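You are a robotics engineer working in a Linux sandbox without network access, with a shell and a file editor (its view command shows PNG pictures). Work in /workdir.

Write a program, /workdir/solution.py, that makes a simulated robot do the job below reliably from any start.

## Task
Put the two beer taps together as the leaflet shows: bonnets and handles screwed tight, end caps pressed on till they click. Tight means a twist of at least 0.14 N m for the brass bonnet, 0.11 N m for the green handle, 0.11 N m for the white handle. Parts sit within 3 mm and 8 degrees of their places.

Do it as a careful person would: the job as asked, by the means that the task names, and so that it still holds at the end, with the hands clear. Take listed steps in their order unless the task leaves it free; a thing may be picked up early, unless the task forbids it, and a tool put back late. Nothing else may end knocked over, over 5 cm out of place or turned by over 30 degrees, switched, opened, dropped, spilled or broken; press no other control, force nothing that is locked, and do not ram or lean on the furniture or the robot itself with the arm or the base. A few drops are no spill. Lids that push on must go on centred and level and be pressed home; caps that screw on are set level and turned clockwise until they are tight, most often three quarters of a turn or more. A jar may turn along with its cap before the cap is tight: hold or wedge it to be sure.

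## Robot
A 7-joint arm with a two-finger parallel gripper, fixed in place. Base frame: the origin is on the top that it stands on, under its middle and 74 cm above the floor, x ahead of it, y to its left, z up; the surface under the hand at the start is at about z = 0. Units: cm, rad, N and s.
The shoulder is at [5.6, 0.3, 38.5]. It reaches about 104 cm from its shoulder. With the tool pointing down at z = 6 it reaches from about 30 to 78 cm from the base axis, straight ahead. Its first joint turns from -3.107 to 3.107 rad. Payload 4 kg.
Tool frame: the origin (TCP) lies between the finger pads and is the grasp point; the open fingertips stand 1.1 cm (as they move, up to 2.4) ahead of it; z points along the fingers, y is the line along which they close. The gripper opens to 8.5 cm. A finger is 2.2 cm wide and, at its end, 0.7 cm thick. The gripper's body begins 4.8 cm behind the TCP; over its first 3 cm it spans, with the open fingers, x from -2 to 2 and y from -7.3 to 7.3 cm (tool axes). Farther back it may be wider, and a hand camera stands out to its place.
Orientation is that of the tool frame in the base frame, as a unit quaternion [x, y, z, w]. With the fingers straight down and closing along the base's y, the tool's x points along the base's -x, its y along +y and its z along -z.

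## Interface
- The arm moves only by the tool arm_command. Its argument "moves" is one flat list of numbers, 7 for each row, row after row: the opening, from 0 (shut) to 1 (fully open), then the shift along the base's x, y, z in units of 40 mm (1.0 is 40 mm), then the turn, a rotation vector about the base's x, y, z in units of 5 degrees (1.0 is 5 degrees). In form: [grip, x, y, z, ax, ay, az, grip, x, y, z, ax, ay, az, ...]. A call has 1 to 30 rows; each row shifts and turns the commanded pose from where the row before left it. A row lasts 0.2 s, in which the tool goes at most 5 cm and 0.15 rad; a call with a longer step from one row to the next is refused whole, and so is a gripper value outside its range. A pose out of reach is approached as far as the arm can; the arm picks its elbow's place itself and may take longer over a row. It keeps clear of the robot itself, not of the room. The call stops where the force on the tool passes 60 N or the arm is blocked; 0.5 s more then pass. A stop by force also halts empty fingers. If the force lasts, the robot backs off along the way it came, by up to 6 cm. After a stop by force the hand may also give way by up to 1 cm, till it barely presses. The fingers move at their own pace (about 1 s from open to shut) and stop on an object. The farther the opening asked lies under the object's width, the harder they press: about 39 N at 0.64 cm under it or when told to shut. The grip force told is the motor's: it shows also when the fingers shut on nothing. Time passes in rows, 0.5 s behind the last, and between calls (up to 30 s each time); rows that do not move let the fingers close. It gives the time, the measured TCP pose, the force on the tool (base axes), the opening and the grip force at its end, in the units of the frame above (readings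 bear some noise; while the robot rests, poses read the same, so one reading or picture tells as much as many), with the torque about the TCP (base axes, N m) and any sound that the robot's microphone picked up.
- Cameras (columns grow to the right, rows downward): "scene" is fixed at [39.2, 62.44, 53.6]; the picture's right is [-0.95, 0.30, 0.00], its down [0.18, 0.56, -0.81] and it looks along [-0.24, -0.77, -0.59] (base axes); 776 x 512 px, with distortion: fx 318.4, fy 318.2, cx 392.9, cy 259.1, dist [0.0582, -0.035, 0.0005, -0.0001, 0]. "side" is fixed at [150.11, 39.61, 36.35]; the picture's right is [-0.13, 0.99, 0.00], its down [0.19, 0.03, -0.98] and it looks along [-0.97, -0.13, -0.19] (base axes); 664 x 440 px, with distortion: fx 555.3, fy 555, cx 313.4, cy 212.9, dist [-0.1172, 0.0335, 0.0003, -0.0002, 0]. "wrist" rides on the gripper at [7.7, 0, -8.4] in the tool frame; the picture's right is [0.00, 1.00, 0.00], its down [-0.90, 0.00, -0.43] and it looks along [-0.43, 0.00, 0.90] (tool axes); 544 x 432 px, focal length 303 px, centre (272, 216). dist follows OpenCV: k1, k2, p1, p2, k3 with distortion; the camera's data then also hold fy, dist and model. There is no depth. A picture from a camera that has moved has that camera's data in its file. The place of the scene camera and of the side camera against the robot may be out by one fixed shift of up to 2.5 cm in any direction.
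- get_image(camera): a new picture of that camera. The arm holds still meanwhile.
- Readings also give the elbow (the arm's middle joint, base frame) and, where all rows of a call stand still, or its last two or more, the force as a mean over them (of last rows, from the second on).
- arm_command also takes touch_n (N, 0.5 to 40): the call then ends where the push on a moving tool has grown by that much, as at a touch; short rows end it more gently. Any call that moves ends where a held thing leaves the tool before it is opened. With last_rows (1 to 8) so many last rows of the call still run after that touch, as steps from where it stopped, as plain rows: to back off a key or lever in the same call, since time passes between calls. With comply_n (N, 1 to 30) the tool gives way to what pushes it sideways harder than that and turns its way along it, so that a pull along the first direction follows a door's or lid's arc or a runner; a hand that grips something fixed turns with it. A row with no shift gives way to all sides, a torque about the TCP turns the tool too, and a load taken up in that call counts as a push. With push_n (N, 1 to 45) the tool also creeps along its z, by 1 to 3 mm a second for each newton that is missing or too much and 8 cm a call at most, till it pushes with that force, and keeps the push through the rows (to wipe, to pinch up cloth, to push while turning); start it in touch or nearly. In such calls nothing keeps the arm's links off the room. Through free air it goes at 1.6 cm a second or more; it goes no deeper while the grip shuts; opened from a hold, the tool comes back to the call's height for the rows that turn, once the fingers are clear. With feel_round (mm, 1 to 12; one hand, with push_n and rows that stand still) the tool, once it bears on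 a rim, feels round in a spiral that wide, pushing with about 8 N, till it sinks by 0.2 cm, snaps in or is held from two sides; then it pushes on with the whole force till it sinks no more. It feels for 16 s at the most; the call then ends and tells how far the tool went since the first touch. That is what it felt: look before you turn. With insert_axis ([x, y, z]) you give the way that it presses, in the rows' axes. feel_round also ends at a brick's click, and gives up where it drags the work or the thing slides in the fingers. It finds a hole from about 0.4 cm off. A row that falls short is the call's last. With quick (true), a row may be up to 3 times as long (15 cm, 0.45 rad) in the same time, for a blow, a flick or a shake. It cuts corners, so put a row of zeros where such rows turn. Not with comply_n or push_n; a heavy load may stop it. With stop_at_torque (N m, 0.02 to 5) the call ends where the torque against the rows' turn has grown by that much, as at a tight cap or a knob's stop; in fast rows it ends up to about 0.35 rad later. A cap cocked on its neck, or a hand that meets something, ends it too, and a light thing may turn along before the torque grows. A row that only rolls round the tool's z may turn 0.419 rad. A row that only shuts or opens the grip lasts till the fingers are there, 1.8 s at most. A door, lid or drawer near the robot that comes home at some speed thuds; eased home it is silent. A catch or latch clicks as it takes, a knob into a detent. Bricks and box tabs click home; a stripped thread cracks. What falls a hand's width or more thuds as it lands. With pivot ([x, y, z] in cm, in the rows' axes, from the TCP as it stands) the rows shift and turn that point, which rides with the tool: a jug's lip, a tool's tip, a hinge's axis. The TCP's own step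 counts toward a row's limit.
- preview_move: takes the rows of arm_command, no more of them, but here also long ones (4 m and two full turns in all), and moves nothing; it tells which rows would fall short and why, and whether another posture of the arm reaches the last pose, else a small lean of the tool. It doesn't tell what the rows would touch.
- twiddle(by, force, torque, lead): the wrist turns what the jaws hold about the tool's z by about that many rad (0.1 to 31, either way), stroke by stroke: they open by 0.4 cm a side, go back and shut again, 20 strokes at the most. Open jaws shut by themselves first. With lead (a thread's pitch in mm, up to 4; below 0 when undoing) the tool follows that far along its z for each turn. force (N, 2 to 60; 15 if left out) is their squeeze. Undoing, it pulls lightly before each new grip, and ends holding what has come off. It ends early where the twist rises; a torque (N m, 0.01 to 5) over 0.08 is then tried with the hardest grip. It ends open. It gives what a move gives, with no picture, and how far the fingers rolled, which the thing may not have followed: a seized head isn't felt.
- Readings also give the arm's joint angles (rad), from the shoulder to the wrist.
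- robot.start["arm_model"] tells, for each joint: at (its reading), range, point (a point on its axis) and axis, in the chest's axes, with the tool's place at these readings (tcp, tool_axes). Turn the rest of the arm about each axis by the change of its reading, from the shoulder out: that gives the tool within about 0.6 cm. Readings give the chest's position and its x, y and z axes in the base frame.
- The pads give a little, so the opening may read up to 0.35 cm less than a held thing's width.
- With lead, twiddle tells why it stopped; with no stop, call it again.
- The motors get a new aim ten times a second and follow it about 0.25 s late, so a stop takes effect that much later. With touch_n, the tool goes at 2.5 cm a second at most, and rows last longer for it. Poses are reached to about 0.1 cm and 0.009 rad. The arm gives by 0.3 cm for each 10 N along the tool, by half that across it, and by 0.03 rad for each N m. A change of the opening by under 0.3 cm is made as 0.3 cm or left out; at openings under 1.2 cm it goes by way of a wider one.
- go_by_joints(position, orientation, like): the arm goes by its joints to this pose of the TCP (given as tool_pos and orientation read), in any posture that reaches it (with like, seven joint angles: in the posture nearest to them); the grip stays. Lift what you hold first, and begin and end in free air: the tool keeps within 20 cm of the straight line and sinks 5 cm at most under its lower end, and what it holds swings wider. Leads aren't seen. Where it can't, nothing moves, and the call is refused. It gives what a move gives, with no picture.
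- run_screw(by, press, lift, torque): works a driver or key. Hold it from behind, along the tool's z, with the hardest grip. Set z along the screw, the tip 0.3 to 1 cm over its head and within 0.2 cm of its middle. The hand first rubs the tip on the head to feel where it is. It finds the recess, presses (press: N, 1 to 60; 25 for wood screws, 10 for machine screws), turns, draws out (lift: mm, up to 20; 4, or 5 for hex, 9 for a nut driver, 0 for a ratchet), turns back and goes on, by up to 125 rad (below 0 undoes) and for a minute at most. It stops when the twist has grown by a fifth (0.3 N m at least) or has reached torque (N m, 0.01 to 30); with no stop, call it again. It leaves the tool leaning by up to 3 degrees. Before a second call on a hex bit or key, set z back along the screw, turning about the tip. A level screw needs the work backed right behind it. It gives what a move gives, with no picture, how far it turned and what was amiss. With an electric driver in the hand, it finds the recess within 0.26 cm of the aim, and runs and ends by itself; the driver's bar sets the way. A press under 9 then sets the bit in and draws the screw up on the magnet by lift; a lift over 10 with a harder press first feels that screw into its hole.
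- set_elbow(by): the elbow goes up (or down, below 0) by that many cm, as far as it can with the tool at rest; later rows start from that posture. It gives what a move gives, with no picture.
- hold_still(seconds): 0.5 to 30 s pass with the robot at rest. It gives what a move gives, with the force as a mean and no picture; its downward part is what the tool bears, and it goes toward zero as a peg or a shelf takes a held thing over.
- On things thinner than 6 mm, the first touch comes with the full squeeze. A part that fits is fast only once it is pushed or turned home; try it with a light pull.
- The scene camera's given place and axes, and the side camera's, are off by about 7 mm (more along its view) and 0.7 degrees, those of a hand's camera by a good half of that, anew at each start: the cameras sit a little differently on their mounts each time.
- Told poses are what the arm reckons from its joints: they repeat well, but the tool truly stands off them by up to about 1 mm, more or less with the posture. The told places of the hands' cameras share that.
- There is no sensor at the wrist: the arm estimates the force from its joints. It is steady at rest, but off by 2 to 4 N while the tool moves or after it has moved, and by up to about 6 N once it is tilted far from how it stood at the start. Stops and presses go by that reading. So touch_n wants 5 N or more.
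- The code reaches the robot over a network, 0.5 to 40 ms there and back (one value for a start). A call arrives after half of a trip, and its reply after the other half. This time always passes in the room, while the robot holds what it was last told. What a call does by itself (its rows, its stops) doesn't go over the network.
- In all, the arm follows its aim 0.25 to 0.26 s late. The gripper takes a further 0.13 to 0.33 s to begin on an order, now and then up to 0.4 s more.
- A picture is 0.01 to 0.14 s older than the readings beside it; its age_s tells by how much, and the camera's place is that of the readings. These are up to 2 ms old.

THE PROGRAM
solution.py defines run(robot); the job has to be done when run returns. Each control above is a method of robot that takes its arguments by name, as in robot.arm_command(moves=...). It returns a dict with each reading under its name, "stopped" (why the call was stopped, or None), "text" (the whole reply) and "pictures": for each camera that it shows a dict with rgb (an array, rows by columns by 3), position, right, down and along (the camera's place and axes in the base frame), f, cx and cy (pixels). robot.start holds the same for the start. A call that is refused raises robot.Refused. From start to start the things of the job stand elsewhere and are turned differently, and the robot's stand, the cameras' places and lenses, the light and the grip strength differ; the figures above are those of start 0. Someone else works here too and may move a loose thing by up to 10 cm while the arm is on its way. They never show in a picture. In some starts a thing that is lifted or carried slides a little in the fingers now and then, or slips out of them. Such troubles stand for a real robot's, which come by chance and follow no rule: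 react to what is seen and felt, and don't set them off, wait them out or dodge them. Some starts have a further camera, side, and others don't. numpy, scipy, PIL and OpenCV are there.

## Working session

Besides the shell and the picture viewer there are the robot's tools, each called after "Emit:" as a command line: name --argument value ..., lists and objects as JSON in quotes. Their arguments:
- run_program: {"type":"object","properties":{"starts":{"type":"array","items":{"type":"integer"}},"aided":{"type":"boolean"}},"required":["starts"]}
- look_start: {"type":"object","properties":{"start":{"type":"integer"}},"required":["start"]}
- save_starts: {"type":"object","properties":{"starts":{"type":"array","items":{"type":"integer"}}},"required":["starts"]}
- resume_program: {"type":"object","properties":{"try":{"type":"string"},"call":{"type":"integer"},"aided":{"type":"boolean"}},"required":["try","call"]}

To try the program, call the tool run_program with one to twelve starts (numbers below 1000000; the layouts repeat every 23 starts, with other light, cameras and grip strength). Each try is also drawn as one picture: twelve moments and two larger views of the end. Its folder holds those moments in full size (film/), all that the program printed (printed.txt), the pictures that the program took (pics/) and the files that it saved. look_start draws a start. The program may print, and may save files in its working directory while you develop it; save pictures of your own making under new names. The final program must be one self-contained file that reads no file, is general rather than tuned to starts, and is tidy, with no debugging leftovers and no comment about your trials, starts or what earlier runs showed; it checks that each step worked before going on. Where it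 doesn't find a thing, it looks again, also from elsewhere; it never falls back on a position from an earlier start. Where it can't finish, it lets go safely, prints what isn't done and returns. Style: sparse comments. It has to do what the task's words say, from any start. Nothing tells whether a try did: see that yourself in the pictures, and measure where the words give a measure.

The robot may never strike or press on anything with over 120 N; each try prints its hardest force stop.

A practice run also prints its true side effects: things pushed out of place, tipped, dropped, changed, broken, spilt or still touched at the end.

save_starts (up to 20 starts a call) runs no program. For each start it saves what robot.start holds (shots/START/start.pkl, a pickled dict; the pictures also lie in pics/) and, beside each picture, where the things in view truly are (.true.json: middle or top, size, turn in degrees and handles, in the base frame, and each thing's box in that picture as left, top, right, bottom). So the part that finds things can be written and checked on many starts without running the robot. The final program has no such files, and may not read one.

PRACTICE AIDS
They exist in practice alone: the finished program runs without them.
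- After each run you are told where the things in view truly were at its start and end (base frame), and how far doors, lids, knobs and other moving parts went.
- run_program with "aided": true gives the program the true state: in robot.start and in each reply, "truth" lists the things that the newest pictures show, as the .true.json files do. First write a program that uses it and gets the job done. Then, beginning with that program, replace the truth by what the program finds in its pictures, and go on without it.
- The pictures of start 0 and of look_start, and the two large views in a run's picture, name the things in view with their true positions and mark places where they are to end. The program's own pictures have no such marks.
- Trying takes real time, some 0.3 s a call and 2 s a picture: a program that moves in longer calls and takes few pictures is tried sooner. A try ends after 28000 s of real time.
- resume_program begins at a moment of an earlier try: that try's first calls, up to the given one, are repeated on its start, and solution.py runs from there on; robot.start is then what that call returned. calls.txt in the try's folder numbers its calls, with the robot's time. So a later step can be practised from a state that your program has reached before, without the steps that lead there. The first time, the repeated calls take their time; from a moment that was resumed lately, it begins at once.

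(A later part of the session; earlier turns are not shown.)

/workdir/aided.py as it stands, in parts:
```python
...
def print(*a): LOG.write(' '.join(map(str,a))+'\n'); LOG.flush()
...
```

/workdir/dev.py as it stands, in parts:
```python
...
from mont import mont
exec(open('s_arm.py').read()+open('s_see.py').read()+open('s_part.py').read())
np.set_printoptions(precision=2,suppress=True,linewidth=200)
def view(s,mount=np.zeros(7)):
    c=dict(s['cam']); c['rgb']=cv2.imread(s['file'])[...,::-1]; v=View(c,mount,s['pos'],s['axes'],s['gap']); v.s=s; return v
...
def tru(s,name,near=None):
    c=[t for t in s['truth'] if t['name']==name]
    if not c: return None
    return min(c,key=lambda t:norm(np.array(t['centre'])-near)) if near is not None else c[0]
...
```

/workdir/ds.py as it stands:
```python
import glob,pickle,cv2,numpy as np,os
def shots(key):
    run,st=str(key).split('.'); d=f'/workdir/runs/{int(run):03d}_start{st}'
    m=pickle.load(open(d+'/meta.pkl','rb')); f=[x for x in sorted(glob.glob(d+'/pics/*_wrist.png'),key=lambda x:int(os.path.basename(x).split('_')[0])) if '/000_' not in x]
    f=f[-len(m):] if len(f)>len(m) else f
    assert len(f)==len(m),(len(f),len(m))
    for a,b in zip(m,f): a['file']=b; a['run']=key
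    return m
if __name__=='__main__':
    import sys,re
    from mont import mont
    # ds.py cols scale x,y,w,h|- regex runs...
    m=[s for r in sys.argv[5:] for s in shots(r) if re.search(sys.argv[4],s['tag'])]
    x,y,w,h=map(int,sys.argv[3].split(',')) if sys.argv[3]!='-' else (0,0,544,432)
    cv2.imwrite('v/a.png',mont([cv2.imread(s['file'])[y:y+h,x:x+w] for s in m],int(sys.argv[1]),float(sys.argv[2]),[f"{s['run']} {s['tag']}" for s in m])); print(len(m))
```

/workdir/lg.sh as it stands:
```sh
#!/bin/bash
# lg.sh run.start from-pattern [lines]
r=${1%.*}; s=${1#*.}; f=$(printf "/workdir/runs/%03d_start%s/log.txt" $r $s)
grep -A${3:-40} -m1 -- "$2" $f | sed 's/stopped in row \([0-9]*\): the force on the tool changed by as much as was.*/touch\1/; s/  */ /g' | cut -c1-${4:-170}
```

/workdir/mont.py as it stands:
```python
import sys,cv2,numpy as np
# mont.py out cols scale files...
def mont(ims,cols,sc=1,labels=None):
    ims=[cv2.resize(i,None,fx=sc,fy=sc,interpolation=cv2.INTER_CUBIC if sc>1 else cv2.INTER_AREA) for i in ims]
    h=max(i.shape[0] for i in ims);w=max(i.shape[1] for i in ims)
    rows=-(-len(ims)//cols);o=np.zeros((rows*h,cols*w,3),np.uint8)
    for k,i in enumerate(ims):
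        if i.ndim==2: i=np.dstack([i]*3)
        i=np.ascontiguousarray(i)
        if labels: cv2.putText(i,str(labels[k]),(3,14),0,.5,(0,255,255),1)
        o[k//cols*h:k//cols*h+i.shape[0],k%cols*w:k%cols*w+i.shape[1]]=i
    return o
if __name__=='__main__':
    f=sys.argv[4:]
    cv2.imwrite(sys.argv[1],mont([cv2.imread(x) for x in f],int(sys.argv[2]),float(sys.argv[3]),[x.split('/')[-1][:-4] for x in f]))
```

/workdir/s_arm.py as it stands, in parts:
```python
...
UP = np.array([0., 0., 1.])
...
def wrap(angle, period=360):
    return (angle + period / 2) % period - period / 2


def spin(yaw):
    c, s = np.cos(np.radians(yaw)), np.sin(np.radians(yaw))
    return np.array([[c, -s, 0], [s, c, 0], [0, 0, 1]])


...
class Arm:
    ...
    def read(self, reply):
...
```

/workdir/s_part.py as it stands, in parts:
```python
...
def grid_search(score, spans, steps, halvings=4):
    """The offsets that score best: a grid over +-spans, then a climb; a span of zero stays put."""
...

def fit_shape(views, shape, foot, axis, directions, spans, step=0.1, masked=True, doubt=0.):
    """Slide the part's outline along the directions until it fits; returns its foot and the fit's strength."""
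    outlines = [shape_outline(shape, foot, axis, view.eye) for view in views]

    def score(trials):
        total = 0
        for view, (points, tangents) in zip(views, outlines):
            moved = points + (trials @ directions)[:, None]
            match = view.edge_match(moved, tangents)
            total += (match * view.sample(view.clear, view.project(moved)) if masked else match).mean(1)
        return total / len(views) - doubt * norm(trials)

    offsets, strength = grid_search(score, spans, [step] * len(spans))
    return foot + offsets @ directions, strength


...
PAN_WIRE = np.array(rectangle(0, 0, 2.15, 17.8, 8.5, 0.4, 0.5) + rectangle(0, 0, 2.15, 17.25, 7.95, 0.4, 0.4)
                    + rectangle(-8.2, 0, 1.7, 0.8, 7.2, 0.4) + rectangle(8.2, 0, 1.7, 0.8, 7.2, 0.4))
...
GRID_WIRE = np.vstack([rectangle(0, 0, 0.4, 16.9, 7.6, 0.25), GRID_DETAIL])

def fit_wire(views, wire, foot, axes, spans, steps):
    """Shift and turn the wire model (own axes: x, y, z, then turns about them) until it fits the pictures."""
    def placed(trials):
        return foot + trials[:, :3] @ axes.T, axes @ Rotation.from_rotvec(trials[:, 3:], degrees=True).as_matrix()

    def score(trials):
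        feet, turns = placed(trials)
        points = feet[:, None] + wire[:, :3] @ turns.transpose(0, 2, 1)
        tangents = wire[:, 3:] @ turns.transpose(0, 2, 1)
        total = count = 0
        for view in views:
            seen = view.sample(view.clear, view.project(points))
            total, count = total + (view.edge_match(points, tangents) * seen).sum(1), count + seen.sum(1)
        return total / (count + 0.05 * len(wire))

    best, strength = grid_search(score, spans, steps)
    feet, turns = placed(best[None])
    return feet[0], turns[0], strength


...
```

Emit:
run_program --starts '[11,12,13,14,15,16,17,18]' --aided true

```text
start 11: the program ran to its end; ended at 1021 s after 410 calls; force stops 0; side effects: none; picture: runs/027_start11/film.png
truly, at the start (base frame, cm): tap tower middle [47.8, 10.6, 11.2], turned 33.0 degrees; drip pan middle [34.3, -14.1, 2.1], turned 55.0 degrees; drip grid middle [24.1, -6.9, 3.1], turned 55.0 degrees; rubber seal middle [67.5, 18.0, 1.4], turned 45.0 degrees; friction ring middle [74.6, 25.1, 1.4], turned 45.0 degrees; steel collar middle [63.6, 21.9, 1.7], turned 45.0 degrees; rubber seal middle [71.1, 21.6, 1.4], turned 45.0 degrees; friction ring middle [78.1, 28.6, 1.4], turned 45.0 degrees; steel collar middle [67.2, 25.5, 1.7], turned 45.0 degrees; brass bonnet middle [60.8, 28.3, 2.4], turned 45.0 degrees; green handle middle [62.9, 40.3, 5.1], turned 45.0 degrees; orange end cap middle [70.7, 29.0, 1.9], turned 45.0 degrees; brass bonnet middle [67.9, 35.4, 2.4], turned 45.0 degrees; white handle middle [55.9, 33.2, 5.1], turned 45.0 degrees; blue end cap middle [74.2, 32.5, 1.9], turned 45.0 degrees; left curtain middle [14.2, 59.9, 43.4], slid to 64.46 (shut 0.0, open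 80.6)
truly, at the end (base frame, cm): tap tower middle [47.7, 10.4, 11.2], turned 32.0 degrees; drip pan middle [50.9, 5.4, 2.3], turned 32.0 degrees; drip grid middle [50.7, 5.4, 3.8], turned 32.0 degrees; rubber seal middle [43.8, 7.3, 18.1], turned 89.0 degrees; friction ring middle [43.7, 7.3, 18.9], turned 72.0 degrees; steel collar middle [43.8, 7.3, 20.5], turned 57.0 degrees; rubber seal middle [52.3, 12.6, 18.1], turned 88.0 degrees; friction ring middle [52.3, 12.6, 18.9], turned 52.0 degrees; steel collar middle [52.3, 12.6, 20.5], turned 55.0 degrees; brass bonnet middle [43.8, 7.3, 18.4], turned 123.0 degrees; green handle middle [43.8, 7.3, 25.3], turned 45.0 degrees; orange end cap middle [43.8, 7.3, 29.6], turned 54.0 degrees; brass bonnet middle [52.2, 12.6, 18.4], turned 125.0 degrees; white handle middle [52.2, 12.6, 25.3], turned 45.0 degrees; blue end cap middle [52.2, 12.6, 29.6], turned 53.0 degrees
truly, parts that move: left curtain slides from 0 (shut) to 806 (open) mm: 644.6 at the start, 644.6 to 644.6 on the way, 644.6 at the end

start 12: the program ran to its end; ended at 1017 s after 412 calls; force stops 0; side effects: none; picture: runs/027_start12/film.png
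truly, at the start (base frame, cm): tap tower middle [49.4, 8.2, 11.2], turned 44.0 degrees; drip pan middle [30.9, -16.4, 2.1], turned 28.0 degrees; drip grid middle [25.1, -5.3, 3.1], turned 28.0 degrees; rubber seal middle [66.7, 18.3, 1.4], turned 44.0 degrees; friction ring middle [73.9, 25.3, 1.4], turned 44.0 degrees; steel collar middle [62.9, 22.3, 1.7], turned 44.0 degrees; rubber seal middle [70.3, 21.8, 1.4], turned 44.0 degrees; friction ring middle [77.5, 28.8, 1.4], turned 44.0 degrees; steel collar middle [66.5, 25.8, 1.7], turned 44.0 degrees; brass bonnet middle [60.2, 28.7, 2.4], turned 44.0 degrees; green handle middle [62.5, 40.7, 5.1], turned 44.0 degrees; orange end cap middle [70.1, 29.3, 1.9], turned 44.0 degrees; brass bonnet middle [67.4, 35.7, 2.4], turned 44.0 degrees; white handle middle [55.3, 33.8, 5.1], turned 44.0 degrees; blue end cap middle [73.7, 32.7, 1.9], turned 44.0 degrees
truly, at the end (base frame, cm): tap tower middle [49.4, 8.2, 11.2], turned 44.0 degrees; drip pan middle [53.5, 4.0, 2.3], turned 44.0 degrees; drip grid middle [53.4, 4.1, 3.8], turned 44.0 degrees; rubber seal middle [46.3, 4.3, 18.1], turned 47.0 degrees; friction ring middle [46.2, 4.3, 18.9], turned 69.0 degrees; steel collar middle [46.2, 4.4, 20.5], turned 68.0 degrees; rubber seal middle [53.4, 11.4, 18.1], turned 100.0 degrees; friction ring middle [53.4, 11.4, 18.9], turned 46.0 degrees; steel collar middle [53.3, 11.4, 20.5], turned 66.0 degrees; brass bonnet middle [46.2, 4.4, 18.4], turned 137.0 degrees; green handle middle [46.2, 4.4, 25.3], turned 57.0 degrees; orange end cap middle [46.2, 4.4, 29.6], turned 64.0 degrees; brass bonnet middle [53.3, 11.4, 18.4], turned 136.0 degrees; white handle middle [53.3, 11.4, 25.3], turned 57.0 degrees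; blue end cap middle [53.3, 11.4, 29.6], turned 63.0 degrees

start 13: the program ran to its end; ended at 1089 s after 438 calls; force stops 0; side effects: none; picture: runs/027_start13/film.png
truly, at the start (base frame, cm): tap tower middle [50.6, 9.0, 11.2], turned 58.0 degrees; drip pan middle [32.4, -14.5, 2.1], turned 40.0 degrees; drip grid middle [24.2, -5.0, 3.1], turned 40.0 degrees; rubber seal middle [67.5, 18.1, 1.4], turned 45.0 degrees; friction ring middle [74.6, 25.1, 1.4], turned 45.0 degrees; steel collar middle [63.6, 21.9, 1.7], turned 45.0 degrees; rubber seal middle [71.1, 21.6, 1.4], turned 45.0 degrees; friction ring middle [78.1, 28.7, 1.4], turned 45.0 degrees; steel collar middle [67.2, 25.5, 1.7], turned 45.0 degrees; brass bonnet middle [60.8, 28.3, 2.4], turned 45.0 degrees; green handle middle [62.9, 40.3, 5.1], turned 45.0 degrees; orange end cap middle [70.7, 29.0, 1.9], turned 45.0 degrees; brass bonnet middle [67.9, 35.4, 2.4], turned 45.0 degrees; white handle middle [55.8, 33.3, 5.1], turned 45.0 degrees; blue end cap middle [74.2, 32.6, 1.9], turned 45.0 degrees; drip tray board middle [28.1, -9.6, 1.1], turned 40.0 degrees
truly, at the end (base frame, cm): tap tower middle [50.6, 8.9, 11.2], turned 58.0 degrees; drip pan middle [55.6, 5.8, 2.3], turned 58.0 degrees; drip grid middle [55.5, 5.9, 3.8], turned 59.0 degrees; rubber seal middle [48.4, 4.4, 18.1], turned 62.0 degrees; friction ring middle [48.3, 4.4, 18.9], turned 85.0 degrees; steel collar middle [48.3, 4.5, 20.5], turned 86.0 degrees; rubber seal middle [53.6, 12.9, 18.1], turned 60.0 degrees; friction ring middle [53.6, 12.9, 18.9], turned 90.0 degrees; steel collar middle [53.6, 12.9, 20.5], turned 83.0 degrees; brass bonnet middle [48.4, 4.4, 18.4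], turned 40.0 degrees; green handle middle [48.4, 4.4, 25.3], turned 69.0 degrees; orange end cap middle [48.4, 4.4, 29.6], turned 79.0 degrees; brass bonnet middle [53.6, 12.9, 18.4], turned 149.0 degrees; white handle middle [53.6, 12.9, 25.3], turned 70.0 degrees; blue end cap middle [53.6, 12.9, 29.6], turned 78.0 degrees

start 14: the program ran to its end; ended at 925 s after 391 calls; force stops 0; side effects: none; picture: runs/027_start14/film.png
truly, at the start (base frame, cm): tap tower middle [48.8, 11.2, 11.2], turned 35.0 degrees; drip pan middle [35.9, -15.2, 2.1], turned 52.0 degrees; drip grid middle [26.1, -7.4, 3.1], turned 52.0 degrees; rubber seal middle [67.1, 18.3, 1.4], turned 43.0 degrees; friction ring middle [74.3, 25.2, 1.4], turned 43.0 degrees; steel collar middle [63.3, 22.3, 1.7], turned 43.0 degrees; rubber seal middle [70.7, 21.7, 1.4], turned 43.0 degrees; friction ring middle [78.0, 28.6, 1.4], turned 43.0 degrees; steel collar middle [66.9, 25.7, 1.7], turned 43.0 degrees; brass bonnet middle [60.7, 28.8, 2.4], turned 43.0 degrees; green handle middle [63.2, 40.7, 5.1], turned 43.0 degrees; orange end cap middle [70.6, 29.2, 1.9], turned 43.0 degrees; brass bonnet middle [68.0, 35.6, 2.4], turned 43.0 degrees; white handle middle [55.9, 33.9, 5.1], turned 43.0 degrees; blue end cap middle [74.2, 32.6, 1.9], turned 43.0 degrees; orange t-shirt middle [27.9, 31.3, 1.3], its own corners (two of the hem, then the upper outer ends) [[16.6, 32.6, 2.5], [26.8, 42.9, 2.4], [23.3, 29.7, 1.0], [30.0, 34.8, 0.5]], the middle of its top edge [34.3, 25.0, 0.6], 22% lying open
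truly, at the end (base frame, cm): tap tower middle [48.8, 11.2, 11.2], turned 35.0 degrees; drip pan middle [52.1, 6.4, 2.3], turned 35.0 degrees; drip grid middle [52.2, 6.5, 3.8], turned 35.0 degrees; rubber seal middle [45.0, 7.9, 18.1], turned 37.0 degrees; friction ring middle [44.9, 7.9, 18.9], turned 58.0 degrees; steel collar middle [45.0, 7.9, 20.5], turned 57.0 degrees; rubber seal middle [53.3, 13.6, 18.1], turned 36.0 degrees; friction ring middle [53.2, 13.6, 18.9], turned 57.0 degrees; steel collar middle [53.3, 13.6, 20.5], turned 55.0 degrees; brass bonnet middle [45.0, 7.9, 18.4], turned 126.0 degrees; green handle middle [45.0, 7.9, 25.3], turned 44.0 degrees; orange end cap middle [45.0, 7.9, 29.6], turned 54.0 degrees; brass bonnet middle [53.2, 13.6, 18.4], turned 125.0 degrees; white handle middle [53.2, 13.6, 25.3], turned 45.0 degrees; blue end cap middle [53.2, 13.6, 29.6], turned 53.0 degrees
truly, parts that move: left curtain slides from 0 (shut) to 806 (open) mm: 644.6 at the start, 644.6 to 644.6 on the way, 644.6 at the end

start 15: the program ran to its end; ended at 980 s after 403 calls; force stops 0; side effects: none; picture: runs/027_start15/film.png
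truly, at the start (base frame, cm): tap tower middle [44.8, 10.0, 11.2], turned 45.0 degrees; drip pan middle [32.0, -10.7, 2.1], turned 45.0 degrees; drip grid middle [23.1, -1.9, 3.1], turned 45.0 degrees; rubber seal middle [67.5, 18.0, 1.4], turned 45.0 degrees; friction ring middle [74.6, 25.1, 1.4], turned 45.0 degrees; steel collar middle [63.6, 21.9, 1.7], turned 45.0 degrees; rubber seal middle [71.1, 21.6, 1.4], turned 45.0 degrees; friction ring middle [78.1, 28.6, 1.4], turned 45.0 degrees; steel collar middle [67.2, 25.5, 1.7], turned 45.0 degrees; brass bonnet middle [60.8, 28.3, 2.4], turned 45.0 degrees; green handle middle [62.9, 40.3, 5.1], turned 45.0 degrees; orange end cap middle [70.7, 29.0, 1.9], turned 45.0 degrees; brass bonnet middle [67.9, 35.4, 2.4], turned 45.0 degrees; white handle middle [55.9, 33.2, 5.1], turned 45.0 degrees; blue end cap middle [74.2, 32.5, 1.9], turned 45.0 degrees; left curtain middle [14.2, 59.9, 43.4], slid to 64.46 (shut 0.0, open 80.6)
truly, at the end (base frame, cm): tap tower middle [44.8, 10.0, 11.2], turned 45.0 degrees; drip pan middle [49.0, 5.9, 2.3], turned 45.0 degrees; drip grid middle [49.0, 5.9, 3.8], turned 45.0 degrees; rubber seal middle [41.7, 6.1, 18.1], turned 50.0 degrees; friction ring middle [41.6, 6.1, 18.9], turned 70.0 degrees; steel collar middle [41.6, 6.1, 20.5], turned 70.0 degrees; rubber seal middle [48.7, 13.2, 18.2], turned 43.0 degrees; friction ring middle [48.7, 13.2, 19.0], turned 61.0 degrees; steel collar middle [48.7, 13.1, 20.5], turned 67.0 degrees; brass bonnet middle [41.6, 6.1, 18.4], turned 136.0 degrees; green handle middle [41.6, 6.1, 25.3], turned 56.0 degrees; orange end cap middle [41.6, 6.1, 29.6], turned 66.0 degrees; brass bonnet middle [48.7, 13.2, 18.4], turned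 138.0 degrees; white handle middle [48.7, 13.2, 25.3], turned 60.0 degrees; blue end cap middle [48.7, 13.2, 29.6], turned 64.0 degrees
truly, parts that move: left curtain slides from 0 (shut) to 806 (open) mm: 644.6 at the start, 644.6 to 644.6 on the way, 644.6 at the end

start 16: the program ran to its end; ended at 982 s after 406 calls; force stops 0; side effects: none; picture: runs/027_start16/film.png
truly, at the start (base frame, cm): tap tower middle [46.5, 11.4, 11.2], turned 54.0 degrees; drip pan middle [33.3, -12.5, 2.1], turned 49.0 degrees; drip grid middle [23.8, -4.3, 3.1], turned 49.0 degrees; rubber seal middle [67.5, 18.1, 1.4], turned 45.0 degrees; friction ring middle [74.6, 25.1, 1.4], turned 45.0 degrees; steel collar middle [63.6, 21.9, 1.7], turned 45.0 degrees; rubber seal middle [71.1, 21.6, 1.4], turned 45.0 degrees; friction ring middle [78.1, 28.7, 1.4], turned 45.0 degrees; steel collar middle [67.2, 25.5, 1.7], turned 45.0 degrees; brass bonnet middle [60.8, 28.3, 2.4], turned 45.0 degrees; green handle middle [62.9, 40.3, 5.1], turned 45.0 degrees; orange end cap middle [70.7, 29.0, 1.9], turned 45.0 degrees; brass bonnet middle [67.9, 35.4, 2.4], turned 45.0 degrees; white handle middle [55.8, 33.3, 5.1], turned 45.0 degrees; blue end cap middle [74.2, 32.6, 1.9], turned 45.0 degrees; drip tray board middle [28.4, -8.2, 1.1], turned 49.0 degrees
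truly, at the end (base frame, cm): tap tower middle [46.5, 11.3, 11.2], turned 54.0 degrees; drip pan middle [51.2, 7.9, 2.3], turned 54.0 degrees; drip grid middle [51.2, 8.1, 3.8], turned 54.0 degrees; rubber seal middle [44.0, 7.0, 18.1], turned 115.0 degrees; friction ring middle [44.0, 7.0, 18.9], turned 76.0 degrees; steel collar middle [43.9, 7.0, 20.5], turned 79.0 degrees; rubber seal middle [49.9, 15.1, 18.1], turned 113.0 degrees; friction ring middle [49.8, 15.1, 18.9], turned 74.0 degrees; steel collar middle [49.7, 15.1, 20.5], turned 76.0 degrees; brass bonnet middle [44.0, 7.0, 18.4], turned 146.0 degrees; green handle middle [44.0, 7.0, 25.3], turned 67.0 degrees; orange end cap middle [44.0, 7.0, 29.6], turned 76.0 degrees; brass bonnet middle [49.8, 15.1, 18.4], turned 145.0 degrees; white handle middle [49.8, 15.1, 25.3], turned 68.0 degrees; blue end cap middle [49.8, 15.1, 29.6], turned 74.0 degrees

start 17: the program ran to its end; ended at 195 s after 119 calls; force stops 0; side effects: none; picture: runs/027_start17/film.png
truly, at the start (base frame, cm): tap tower middle [48.5, 11.1, 11.2], turned 34.0 degrees; drip pan middle [33.3, -12.0, 2.1], turned 44.0 degrees; drip grid middle [24.6, -3.0, 3.1], turned 44.0 degrees; rubber seal middle [67.5, 18.1, 1.4], turned 45.0 degrees; friction ring middle [74.6, 25.1, 1.4], turned 45.0 degrees; steel collar middle [63.6, 21.9, 1.7], turned 45.0 degrees; rubber seal middle [71.1, 21.6, 1.4], turned 45.0 degrees; friction ring middle [78.1, 28.7, 1.4], turned 45.0 degrees; steel collar middle [67.2, 25.5, 1.7], turned 45.0 degrees; brass bonnet middle [60.8, 28.3, 2.4], turned 45.0 degrees; green handle middle [62.9, 40.3, 5.1], turned 45.0 degrees; orange end cap middle [70.7, 29.0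, 1.9], turned 45.0 degrees; brass bonnet middle [67.9, 35.4, 2.4], turned 45.0 degrees; white handle middle [55.8, 33.3, 5.1], turned 45.0 degrees; blue end cap middle [74.2, 32.6, 1.9], turned 45.0 degrees; left curtain middle [14.2, 59.9, 43.4], slid to 64.46 (shut 0.0, open 80.6)
truly, at the end (base frame, cm): tap tower middle [48.5, 11.1, 11.2], turned 34.0 degrees; drip pan middle [30.6, -7.4, 2.9], turned 49.0 degrees; drip grid middle [23.4, -1.7, 3.1], turned 44.0 degrees; rubber seal middle [67.5, 18.1, 1.4], turned 45.0 degrees; friction ring middle [74.6, 25.1, 1.4], turned 45.0 degrees; steel collar middle [63.6, 21.9, 1.7], turned 45.0 degrees; rubber seal middle [71.1, 21.6, 1.4], turned 45.0 degrees; friction ring middle [78.1, 28.7, 1.4], turned 45.0 degrees; steel collar middle [67.2, 25.5, 1.7], turned 45.0 degrees; brass bonnet middle [60.8, 28.3, 2.4], turned 45.0 degrees; green handle middle [62.9, 40.3, 5.1], turned 45.0 degrees; orange end cap middle [70.7, 29.0, 1.9], turned 45.0 degrees; brass bonnet middle [67.9, 35.4, 2.4], turned 45.0 degrees; white handle middle [55.8, 33.3, 5.1], turned 45.0 degrees; blue end cap middle [74.2, 32.6, 1.9], turned 45.0 degrees; drip tray board middle [28.8, -7.2, 1.1], turned 44.0 degrees
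truly, parts that move: left curtain slides from 0 (shut) to 806 (open) mm: 644.6 at the start, 644.6 to 644.6 on the way, 644.6 at the end
Stopped: the drip pan would not settle in its place. Not done: drip pan, drip grid, first seal, second seal, first friction ring, second friction ring, first bonnet, second bonnet, first collar, second collar, green handle, white handle, orange cap, blue cap.

start 18: the program ran to its end; ended at 975 s after 414 calls; force stops 0; side effects: none; picture: runs/027_start18/film.png
truly, at the start (base frame, cm): tap tower middle [49.3, 11.1, 11.2], turned 49.0 degrees; drip pan middle [30.6, -16.6, 2.1], turned 33.0 degrees; drip grid middle [23.8, -6.1, 3.1], turned 33.0 degrees; rubber seal middle [66.9, 18.6, 1.4], turned 45.0 degrees; friction ring middle [73.9, 25.7, 1.4], turned 45.0 degrees; steel collar middle [63.0, 22.5, 1.7], turned 45.0 degrees; rubber seal middle [70.4, 22.1, 1.4], turned 45.0 degrees; friction ring middle [77.5, 29.2, 1.4], turned 45.0 degrees; steel collar middle [66.5, 26.0, 1.7], turned 45.0 degrees; brass bonnet middle [60.2, 28.8, 2.4], turned 45.0 degrees; green handle middle [62.2, 40.8, 5.1], turned 45.0 degrees; orange end cap middle [70.0, 29.5, 1.9], turned 45.0 degrees; brass bonnet middle [67.2, 35.9, 2.4], turned 45.0 degrees; white handle middle [55.2, 33.8, 5.1], turned 45.0 degrees; blue end cap middle [73.6, 33.1, 1.9], turned 45.0 degrees; orange t-shirt middle [27.9, 31.3, 1.3], its own corners (two of the hem, then the upper outer ends) [[16.6, 32.6, 2.5], [26.8, 42.9, 2.4], [23.3, 29.7, 1.0], [30.0, 34.8, 0.5]], the middle of its top edge [34.3, 25.0, 0.6], 22% lying open
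truly, at the end (base frame, cm): tap tower middle [49.3, 11.0, 11.2], turned 49.0 degrees; drip pan middle [53.7, 7.3, 2.3], turned 49.0 degrees; drip grid middle [53.7, 7.3, 3.8], turned 49.0 degrees; rubber seal middle [46.5, 7.0, 18.1], turned 53.0 degrees; friction ring middle [46.3, 7.0, 18.9], turned 73.0 degrees; steel collar middle [46.4, 6.9, 20.5], turned 73.0 degrees; rubber seal middle [53.0, 14.5, 18.2], turned 42.0 degrees; friction ring middle [52.9, 14.5, 19.0], turned 62.0 degrees; steel collar middle [53.0, 14.5, 20.5], turned 71.0 degrees; brass bonnet middle [46.4, 7.0, 18.4], turned 139.0 degrees; green handle middle [46.4, 7.0, 25.3], turned 61.0 degrees; orange end cap middle [46.4, 7.0, 29.6], turned 69.0 degrees; brass bonnet middle [53.0, 14.5, 18.4], turned 139.0 degrees; white handle middle [53.0, 14.5, 25.3], turned 60.0 degrees; blue end cap middle [53.0, 14.5, 29.6], turned 68.0 degrees; tap parts board middle [65.1, 30.9, 1.1], turned 45.0 degrees
```

```bash
cd /workdir && ./lg.sh 27.17 "== drip pan" 45; echo; grep -c . runs/027*/log.txt; grep "!!" runs/02[67]*/log.txt | grep -v start17| sed 's/  */ /g; s/runs.//; s/.log.txt//' | cut -c1-150
```

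```text
== drip pan call 17 t 32.9
 fit_wire -> ([ 33.4 -12. 0.96] rv[-0.07 -0.17 44.01] 1.85) cpu 1.3
 find_tray -> ([ 33.4 -12. 0.96] rv[-0.07 -0.17 44.01] (view view)) TRUE [33.3, -12.0, 2.1] y44.0 t0 rel [-6.58 -0.96 16.92]
 !! grasp_tray Slipped the fingers missed it TRUE [32.5, -9.1, 2.1] y44.0 t0 rel [ 1.46 -6.78 2.12]
 fit_wire -> ([ 33.44 -10.09 0.55] rv[-1.1 1.35 45.01] 1.09) cpu 1.3
 find_tray -> ([ 33.44 -10.09 0.55] rv[-1.1 1.35 45.01] (view view)) TRUE [32.5, -9.1, 2.1] y44.0 t0 rel [-9.34 -0.82 17.45]
 !! grasp_tray Slipped the fingers missed it TRUE [33.7, -10.3, 5.2] y45.0 t57 rel [-0.01 -3.89 -0.96]
 fit_wire -> ([32.87 -9.41 1. ] rv[-0.07 -0.17 44.25] 1.17) cpu 1.3
 find_tray -> ([32.87 -9.41 1. ] rv[-0.07 -0.17 44.25] (view view)) TRUE [31.7, -8.3, 2.1] y44.0 t0 rel [-8.47 0.16 17.22]
 !! grasp_tray Slipped the fingers missed it TRUE [33.1, -9.2, 5.1] y45.0 t55 rel [ 0.15 -4.08 -0.8 ]
 fit_wire -> ([31.4 -7.79 1.77] rv[ 6.13 2.63 45.45] 1.05) cpu 1.9
 find_tray -> ([31.4 -7.79 1.77] rv[ 6.13 2.63 45.45] (view view)) TRUE [30.5, -6.6, 2.9] y45.0 t11 rel [-9.39 0.98 16.54]
 !! grasp_tray Slipped the fingers missed it TRUE [31.1, -7.7, 4.8] y45.0 t46 rel [ 0.2 -4.3 -0.25]
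 fit_wire -> ([30.04 -6.75 1.15] rv[-1.1 -0.04 46.01] 1.46) cpu 1.2
 find_tray -> ([30.04 -6.75 1.15] rv[-1.1 -0.04 46.01] (view view)) TRUE [29.8, -6.5, 3.0] y45.0 t12 rel [-8.28 -0.32 16.21]
 !! grasp_tray Slipped the fingers missed it TRUE [30.0, -6.7, 3.0] y46.0 t10 rel [-0.02 -4.15 1.44]
 fit_wire -> ([30.21 -7.1 1.06] rv[-2.3 -0.84 46.62] 1.36) cpu 1.3
 find_tray -> ([30.21 -7.1 1.06] rv[-2.3 -0.84 46.62] (view view)) TRUE [30.0, -6.7, 2.9] y46.0 t11 rel [-6.51 -1.15 16.01]
 !! grasp_tray Slipped the fingers missed it TRUE [30.2, -7.0, 2.9] y47.0 t10 rel [ 0.09 -4.12 1.51]
 fit_wire -> ([30.47 -7.29 1.11] rv[-2.39 -2.57 46.99] 1.42) cpu 1.5
 find_tray -> ([30.47 -7.29 1.11] rv[-2.39 -2.57 46.99] (view view)) TRUE [30.2, -7.0, 2.9] y47.0 t10 rel [-6.54 -1.21 15.98]
 !! grasp_tray Slipped the fingers missed it TRUE [30.4, -7.2, 2.9] y48.0 t9 rel [ 0.09 -4.14 1.6 ]
 fit_wire -> ([30.41 -7.3 0.57] rv[ 0.07 -0.81 47.54] 1.40) cpu 1.2
 find_tray -> ([30.41 -7.3 0.57] rv[ 0.07 -0.81 47.54] (view view)) TRUE [30.4, -7.2, 2.9] y48.0 t11 rel [-6.47 -1.29 16.1 ]
 !! grasp_tray Slipped the fingers missed it TRUE [30.7, -7.4, 2.8] y48.0 t10 rel [ 0.08 -4.05 1.13]
 fit_wire -> ([30.72 -7.48 1.02] rv[-3.61 -0.75 48.65] 1.39) cpu 1.4
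 find_tray -> ([30.72 -7.48 1.02] rv[-3.61 -0.75 48.65] (view view)) TRUE [30.5, -7.2, 2.9] y47.0 t11 rel [-6.85 -1.24 16. ]
 !! grasp_tray Slipped the fingers missed it TRUE [30.6, -7.4, 2.9] y49.0 t9 rel [ 0.02 -4.14 1.46]
!! fit_tray Trouble the drip pan would not settle in its place TRUE [30.6, -7.4, 2.9] y49.0 t11 rel [ 0.05 -10.12 10.34]
withdraw -> None TRUE [30.6, -7.4, 2.9] y49.0 t11 rel [ -0.01 -10.25 29.22]

runs/027_start11/log.txt:262
runs/027_start12/log.txt:257
runs/027_start13/log.txt:273
runs/027_start14/log.txt:247
runs/027_start15/log.txt:252
runs/027_start16/log.txt:255
runs/027_start17/log.txt:36
runs/027_start18/log.txt:262
026_start0: !! carry Slipped it slipped out of the fingers TRUE [78.1, 28.6, 1.4] y58.0 t0 rel [-0.84 -0.05 7.09]
026_start0: !! thread Slipped it slipped out of the fingers TRUE [78.1, 28.6, 1.4] y58.0 t0 rel [-0.84 -0.05 7.09]
026_start10: !! carry Slipped it slipped out of the fingers TRUE [67.8, 35.3, 2.4] y45.0 t0 rel [0.09 0.15 6.75]
026_start10: !! thread Slipped it slipped out of the fingers TRUE [67.8, 35.3, 2.4] y45.0 t0 rel [0.09 0.15 6.75]
026_start11: !! feel_top Slipped it slipped out of the fingers TRUE [43.9, 7.4, 29.6] y56.0 t0 rel [-0. 0.01 3.94]
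026_start11: !! pick Trouble the orange cap is not on the board TRUE [43.9, 7.4, 29.6] y56.0 t0 rel [-33.35 8.57 -19.26]
026_start11:!! assemble Trouble the orange cap is not on the board TRUE [43.9, 7.4, 29.6] y56.0 t0 rel [-33.35 8.57 -19.26]
027_start12: !! set_tray_down Slipped it slipped out of the fingers TRUE [41.8, -9.8, 2.5] y34.0 t2 rel [-8.47 -5.12 6.12]
```

```bash
cd /workdir && python3 ds.py 4 0.7 - find_tray 27.17
```

```text
18
```

View /workdir/v/a.png

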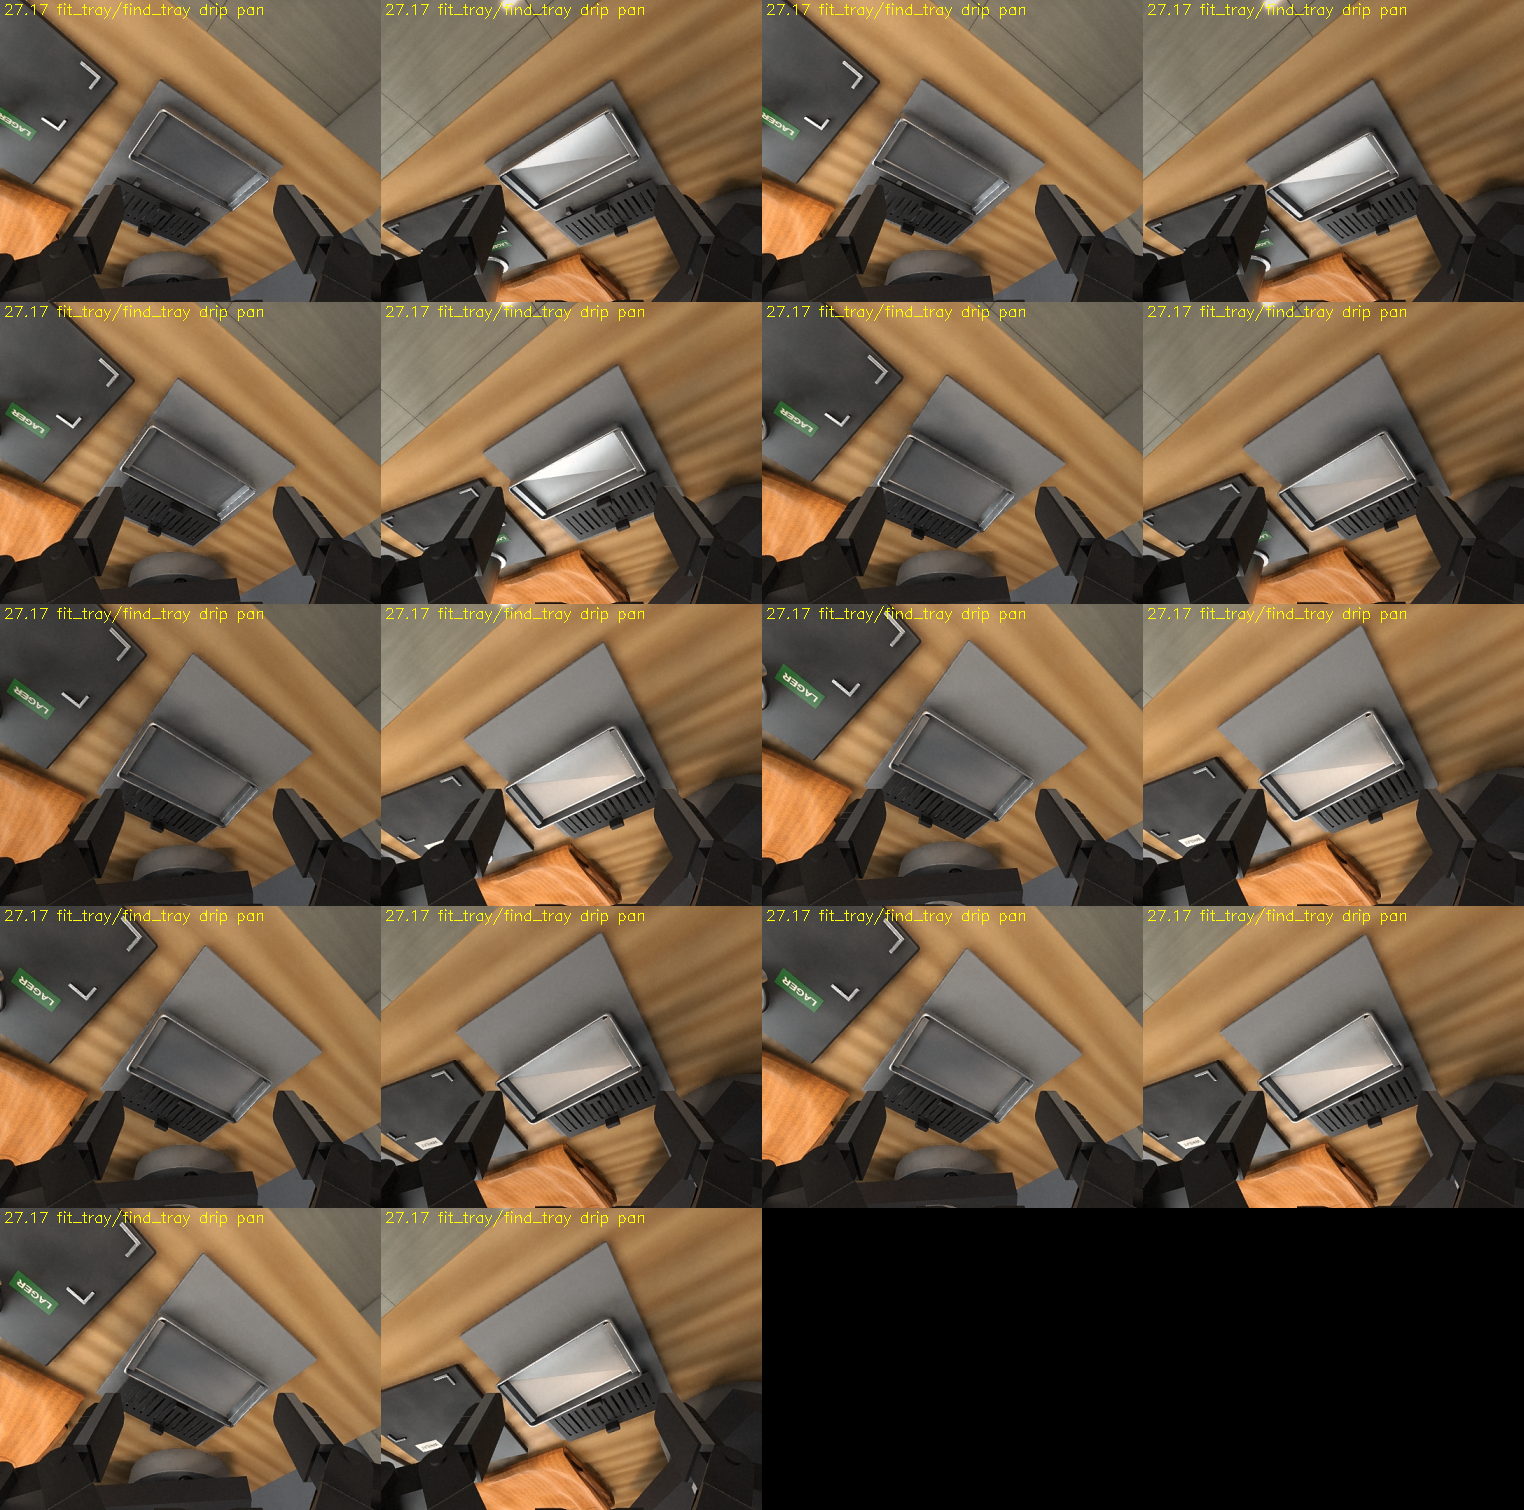

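```bash
cd /workdir && python3 - <<'EOF'
s=open('s_part.py').read()
s=s.replace('''def fit_shape(views''','''def swarm_search(score, spans, count=1000, rounds=20):
    """The offsets within +-spans that score best, by breeding the best of many random tries."""
    rng = np.random.default_rng(0)
    trials = rng.uniform(-1, 1, (6 * count, len(spans))) * spans
    for spread in np.geomspace(0.3, 0.01, rounds):
        scores = np.concatenate([score(trials[i:i + 1000]) for i in range(0, len(trials), 1000)])
        best = trials[np.argsort(-scores)[:count // 10]]
        parents, a, b = (best[rng.integers(len(best), size=count - len(best))] for _ in range(3))
        nudges = rng.normal(size=parents.shape) * (rng.random(parents.shape) < 0.3) * spans * spread
        trials = np.vstack([best, np.clip(parents + nudges + (a - b) * rng.random((len(a), 1)) ** 2, -spans, spans)])
    return best[0], scores.max()


def fit_shape(views''')
s=s.replace('''def fit_wire(views, wire, foot, axes, spans, steps):''','''def fit_wire(views, wire, foot, axes, spans, steps=None):''')
s=s.replace('''    best, strength = grid_search(score, spans, steps)
    feet, turns''','''    best, strength = grid_search(score, spans, steps) if steps else swarm_search(score, np.array(spans))
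    feet, turns''')
open('s_part.py','w').write(s)
EOF
cat > t6.py <<'EOF'
from dev import *
import sys
ims=[]; rng=np.random.default_rng(1)
for r in sys.argv[1:]:
    m=shots(r); mount=m[10]['mount']
    m=[s for s in m if 'find_tray' in s['tag']]
    for a,b in zip(m[::2],m[1::2]):
        vs=[view(a,mount),view(b,mount)]; name=a['tag'].split(' ',1)[1]; t=tru(b,name); pan=name=='drip pan'; W=PAN_WIRE if pan else GRID_WIRE
        ax=spin(wrap(t['yaw']-45,180)+45); f=np.array(t['centre'])-UP*(1.1 if pan else .9)
        g=f+[*rng.uniform(-7,7,2),rng.uniform(-.8,.8)]; t0=time.time()
        f1,a1,s1=fit_wire(vs,W[::4],g,ax@spin(rng.uniform(-20,20)),[11,11,1,0,0,39],[.4,.4,1,1,1,3]); t1=time.time()
        f2,a2,sc=fit_wire(vs,W,f1,a1,[2,2,2,20,12,8])
        print(r,name,f,'coarse',(f1-f)@ax,'%.2f'%s1,'fine',(f2-f)@ax,Rotation.from_matrix(ax.T@a2).as_rotvec(degrees=True),'%.2f'%sc,'tilt',t['tilt'],'%.1f %.1f'%(t1-t0,time.time()-t1))
EOF
python3 t6.py 27.17 27.12 26.12
```

```text
27.17 drip pan [ 33.3 -12.    1. ] coarse [-0.11  0.56 -1.51] 1.65 fine [ 0.07 -0.06 -0.05] [-0.02 -0.16  0.01] 1.85 tilt 0 3.9 1.8
27.17 drip pan [32.5 -9.1  1. ] coarse [-1.29  8.56 -0.48] 1.69 fine [-1.5   9.35 -0.68] [ 5.91 -0.46 -0.52] 1.41 tilt 0 4.2 1.9
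27.17 drip pan [31.7 -8.3  1. ] coarse [-0.04  0.32 -0.72] 1.72 fine [ 0.06 -0.04  0.  ] [ 0.01 -0.17  0.13] 1.96 tilt 0 3.9 2.1
27.17 drip pan [30.5 -6.6  1.8] coarse [-1.41  9.9  -1.31] 1.87 fine [-1.92 10.47 -2.82] [-10.22   5.86   7.83] 1.60 tilt 11 3.8 1.9
27.17 drip pan [29.8 -6.5  1.9] coarse [-1.28  9.06 -0.47] 1.65 fine [-1.59  9.48 -2.42] [-13.58   2.49   3.87] 1.46 tilt 12 4.0 1.9
27.17 drip pan [30.  -6.7  1.8] coarse [-0.09 -0.42 -0.4 ] 1.44 fine [-0.03  0.1   0.02] [10.85 -0.35  0.26] 1.79 tilt 11 4.3 1.9
27.17 drip pan [30.2 -7.   1.8] coarse [-1.47  9.31 -0.93] 1.59 fine [-1.41  9.64 -2.25] [-7.49  3.18  3.15] 1.43 tilt 10 4.4 2.0
27.17 drip pan [30.4 -7.2  1.8] coarse [-0.26  9.43 -1.04] 1.59 fine [-1.24 10.03 -2.38] [-5.27  2.96  2.33] 1.45 tilt 11 4.1 1.7
27.17 drip pan [30.5 -7.2  1.8] coarse [-1.65  9.28 -0.82] 1.56 fine [-1.48 10.02 -2.32] [-5.56  2.97  3.24] 1.44 tilt 11 3.8 1.9
27.12 drip pan [ 30.9 -16.4   1. ] coarse [ 0.09 -0.01 -0.13] 1.53 fine [-0.16  0.05 -1.91] [-9.87  1.65  0.73] 1.28 tilt 0 3.7 1.9
27.12 drip pan [41.8 -9.8  1.4] coarse [-0.79  0.34 -1.16] 1.46 fine [ 0.06 -0.16 -0.11] [-0.15 -2.14  0.75] 1.46 tilt 2 4.3 1.7
27.12 drip pan [41.8 -9.8  1.4] coarse [-1.02 -0.1  -0.36] 1.28 fine [ 0.08 -0.13 -0.14] [-0.21 -2.26  0.67] 1.48 tilt 2 4.2 2.1
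27.12 drip pan [41.8 -9.8  1.4] coarse [ 0.09  0.48 -1.46] 1.51 fine [ 0.09 -0.1  -0.1 ] [ 0.08 -2.47  0.51] 1.53 tilt 2 4.2 1.9
27.12 drip pan [53.4  4.   1.2] coarse [-0.12  0.63 -1.49] 1.63 fine [ 0.   -0.02 -0.  ] [0.03 0.39 0.85] 1.80 tilt 0 4.0 1.9
27.12 drip grid [25.1 -5.3  2.2] coarse [ 0.04 -0.21  0.04] 1.42 fine [ 0.06 -0.19  0.04] [ 0.67  0.06 -0.28] 1.46 tilt 0 4.9 2.2
27.12 drip grid [53.3  4.1  2.9] coarse [ 0.05 -0.4  -0.02] 1.83 fine [ 0.07 -0.29  0.06] [2.86 0.21 0.74] 1.67 tilt 0 4.6 2.0
26.12 drip pan [ 30.9 -16.4   1. ] coarse [ 0.1   0.02 -0.14] 1.52 fine [ 0.1  -0.01 -0.1 ] [ 0.03  0.24 -0.2 ] 1.44 tilt 0 3.8 1.8
26.12 drip pan [53.3  3.8  1.2] coarse [-0.75  7.66  0.57] 1.66 fine [0.02 8.88 0.1 ] [ 8.52 -0.84 -0.63] 1.03 tilt 0 3.9 1.8
26.12 drip grid [25.1 -5.3  2.2] coarse [ 0.09 -0.17 -0.04] 1.42 fine [ 0.09 -0.15 -0.02] [ 0.95 -0.01 -0.45] 1.48 tilt 0 4.8 2.0
26.12 drip grid [53.6  4.   3.2] coarse [-2.5  -0.45  0.4 ] 1.48 fine [-1.11 -0.18 -0.03] [ 2.25 -1.47 -0.53] 1.45 tilt 2 4.6 2.1
26.12 drip grid [53.7  3.8  2.9] coarse [ 0.03  0.01 -0.01] 1.91 fine [0.04 0.07 0.05] [ 2.59 -0.16  0.64] 1.65 tilt 0 5.2 2.3
26.12 drip grid [53.3  4.2  2.9] coarse [ 0.29 -0.01 -0.73] 1.51 fine [ 0.08 -0.24  0.03] [ 2.46 -0.19  0.67] 1.74 tilt 0 5.1 2.3
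```

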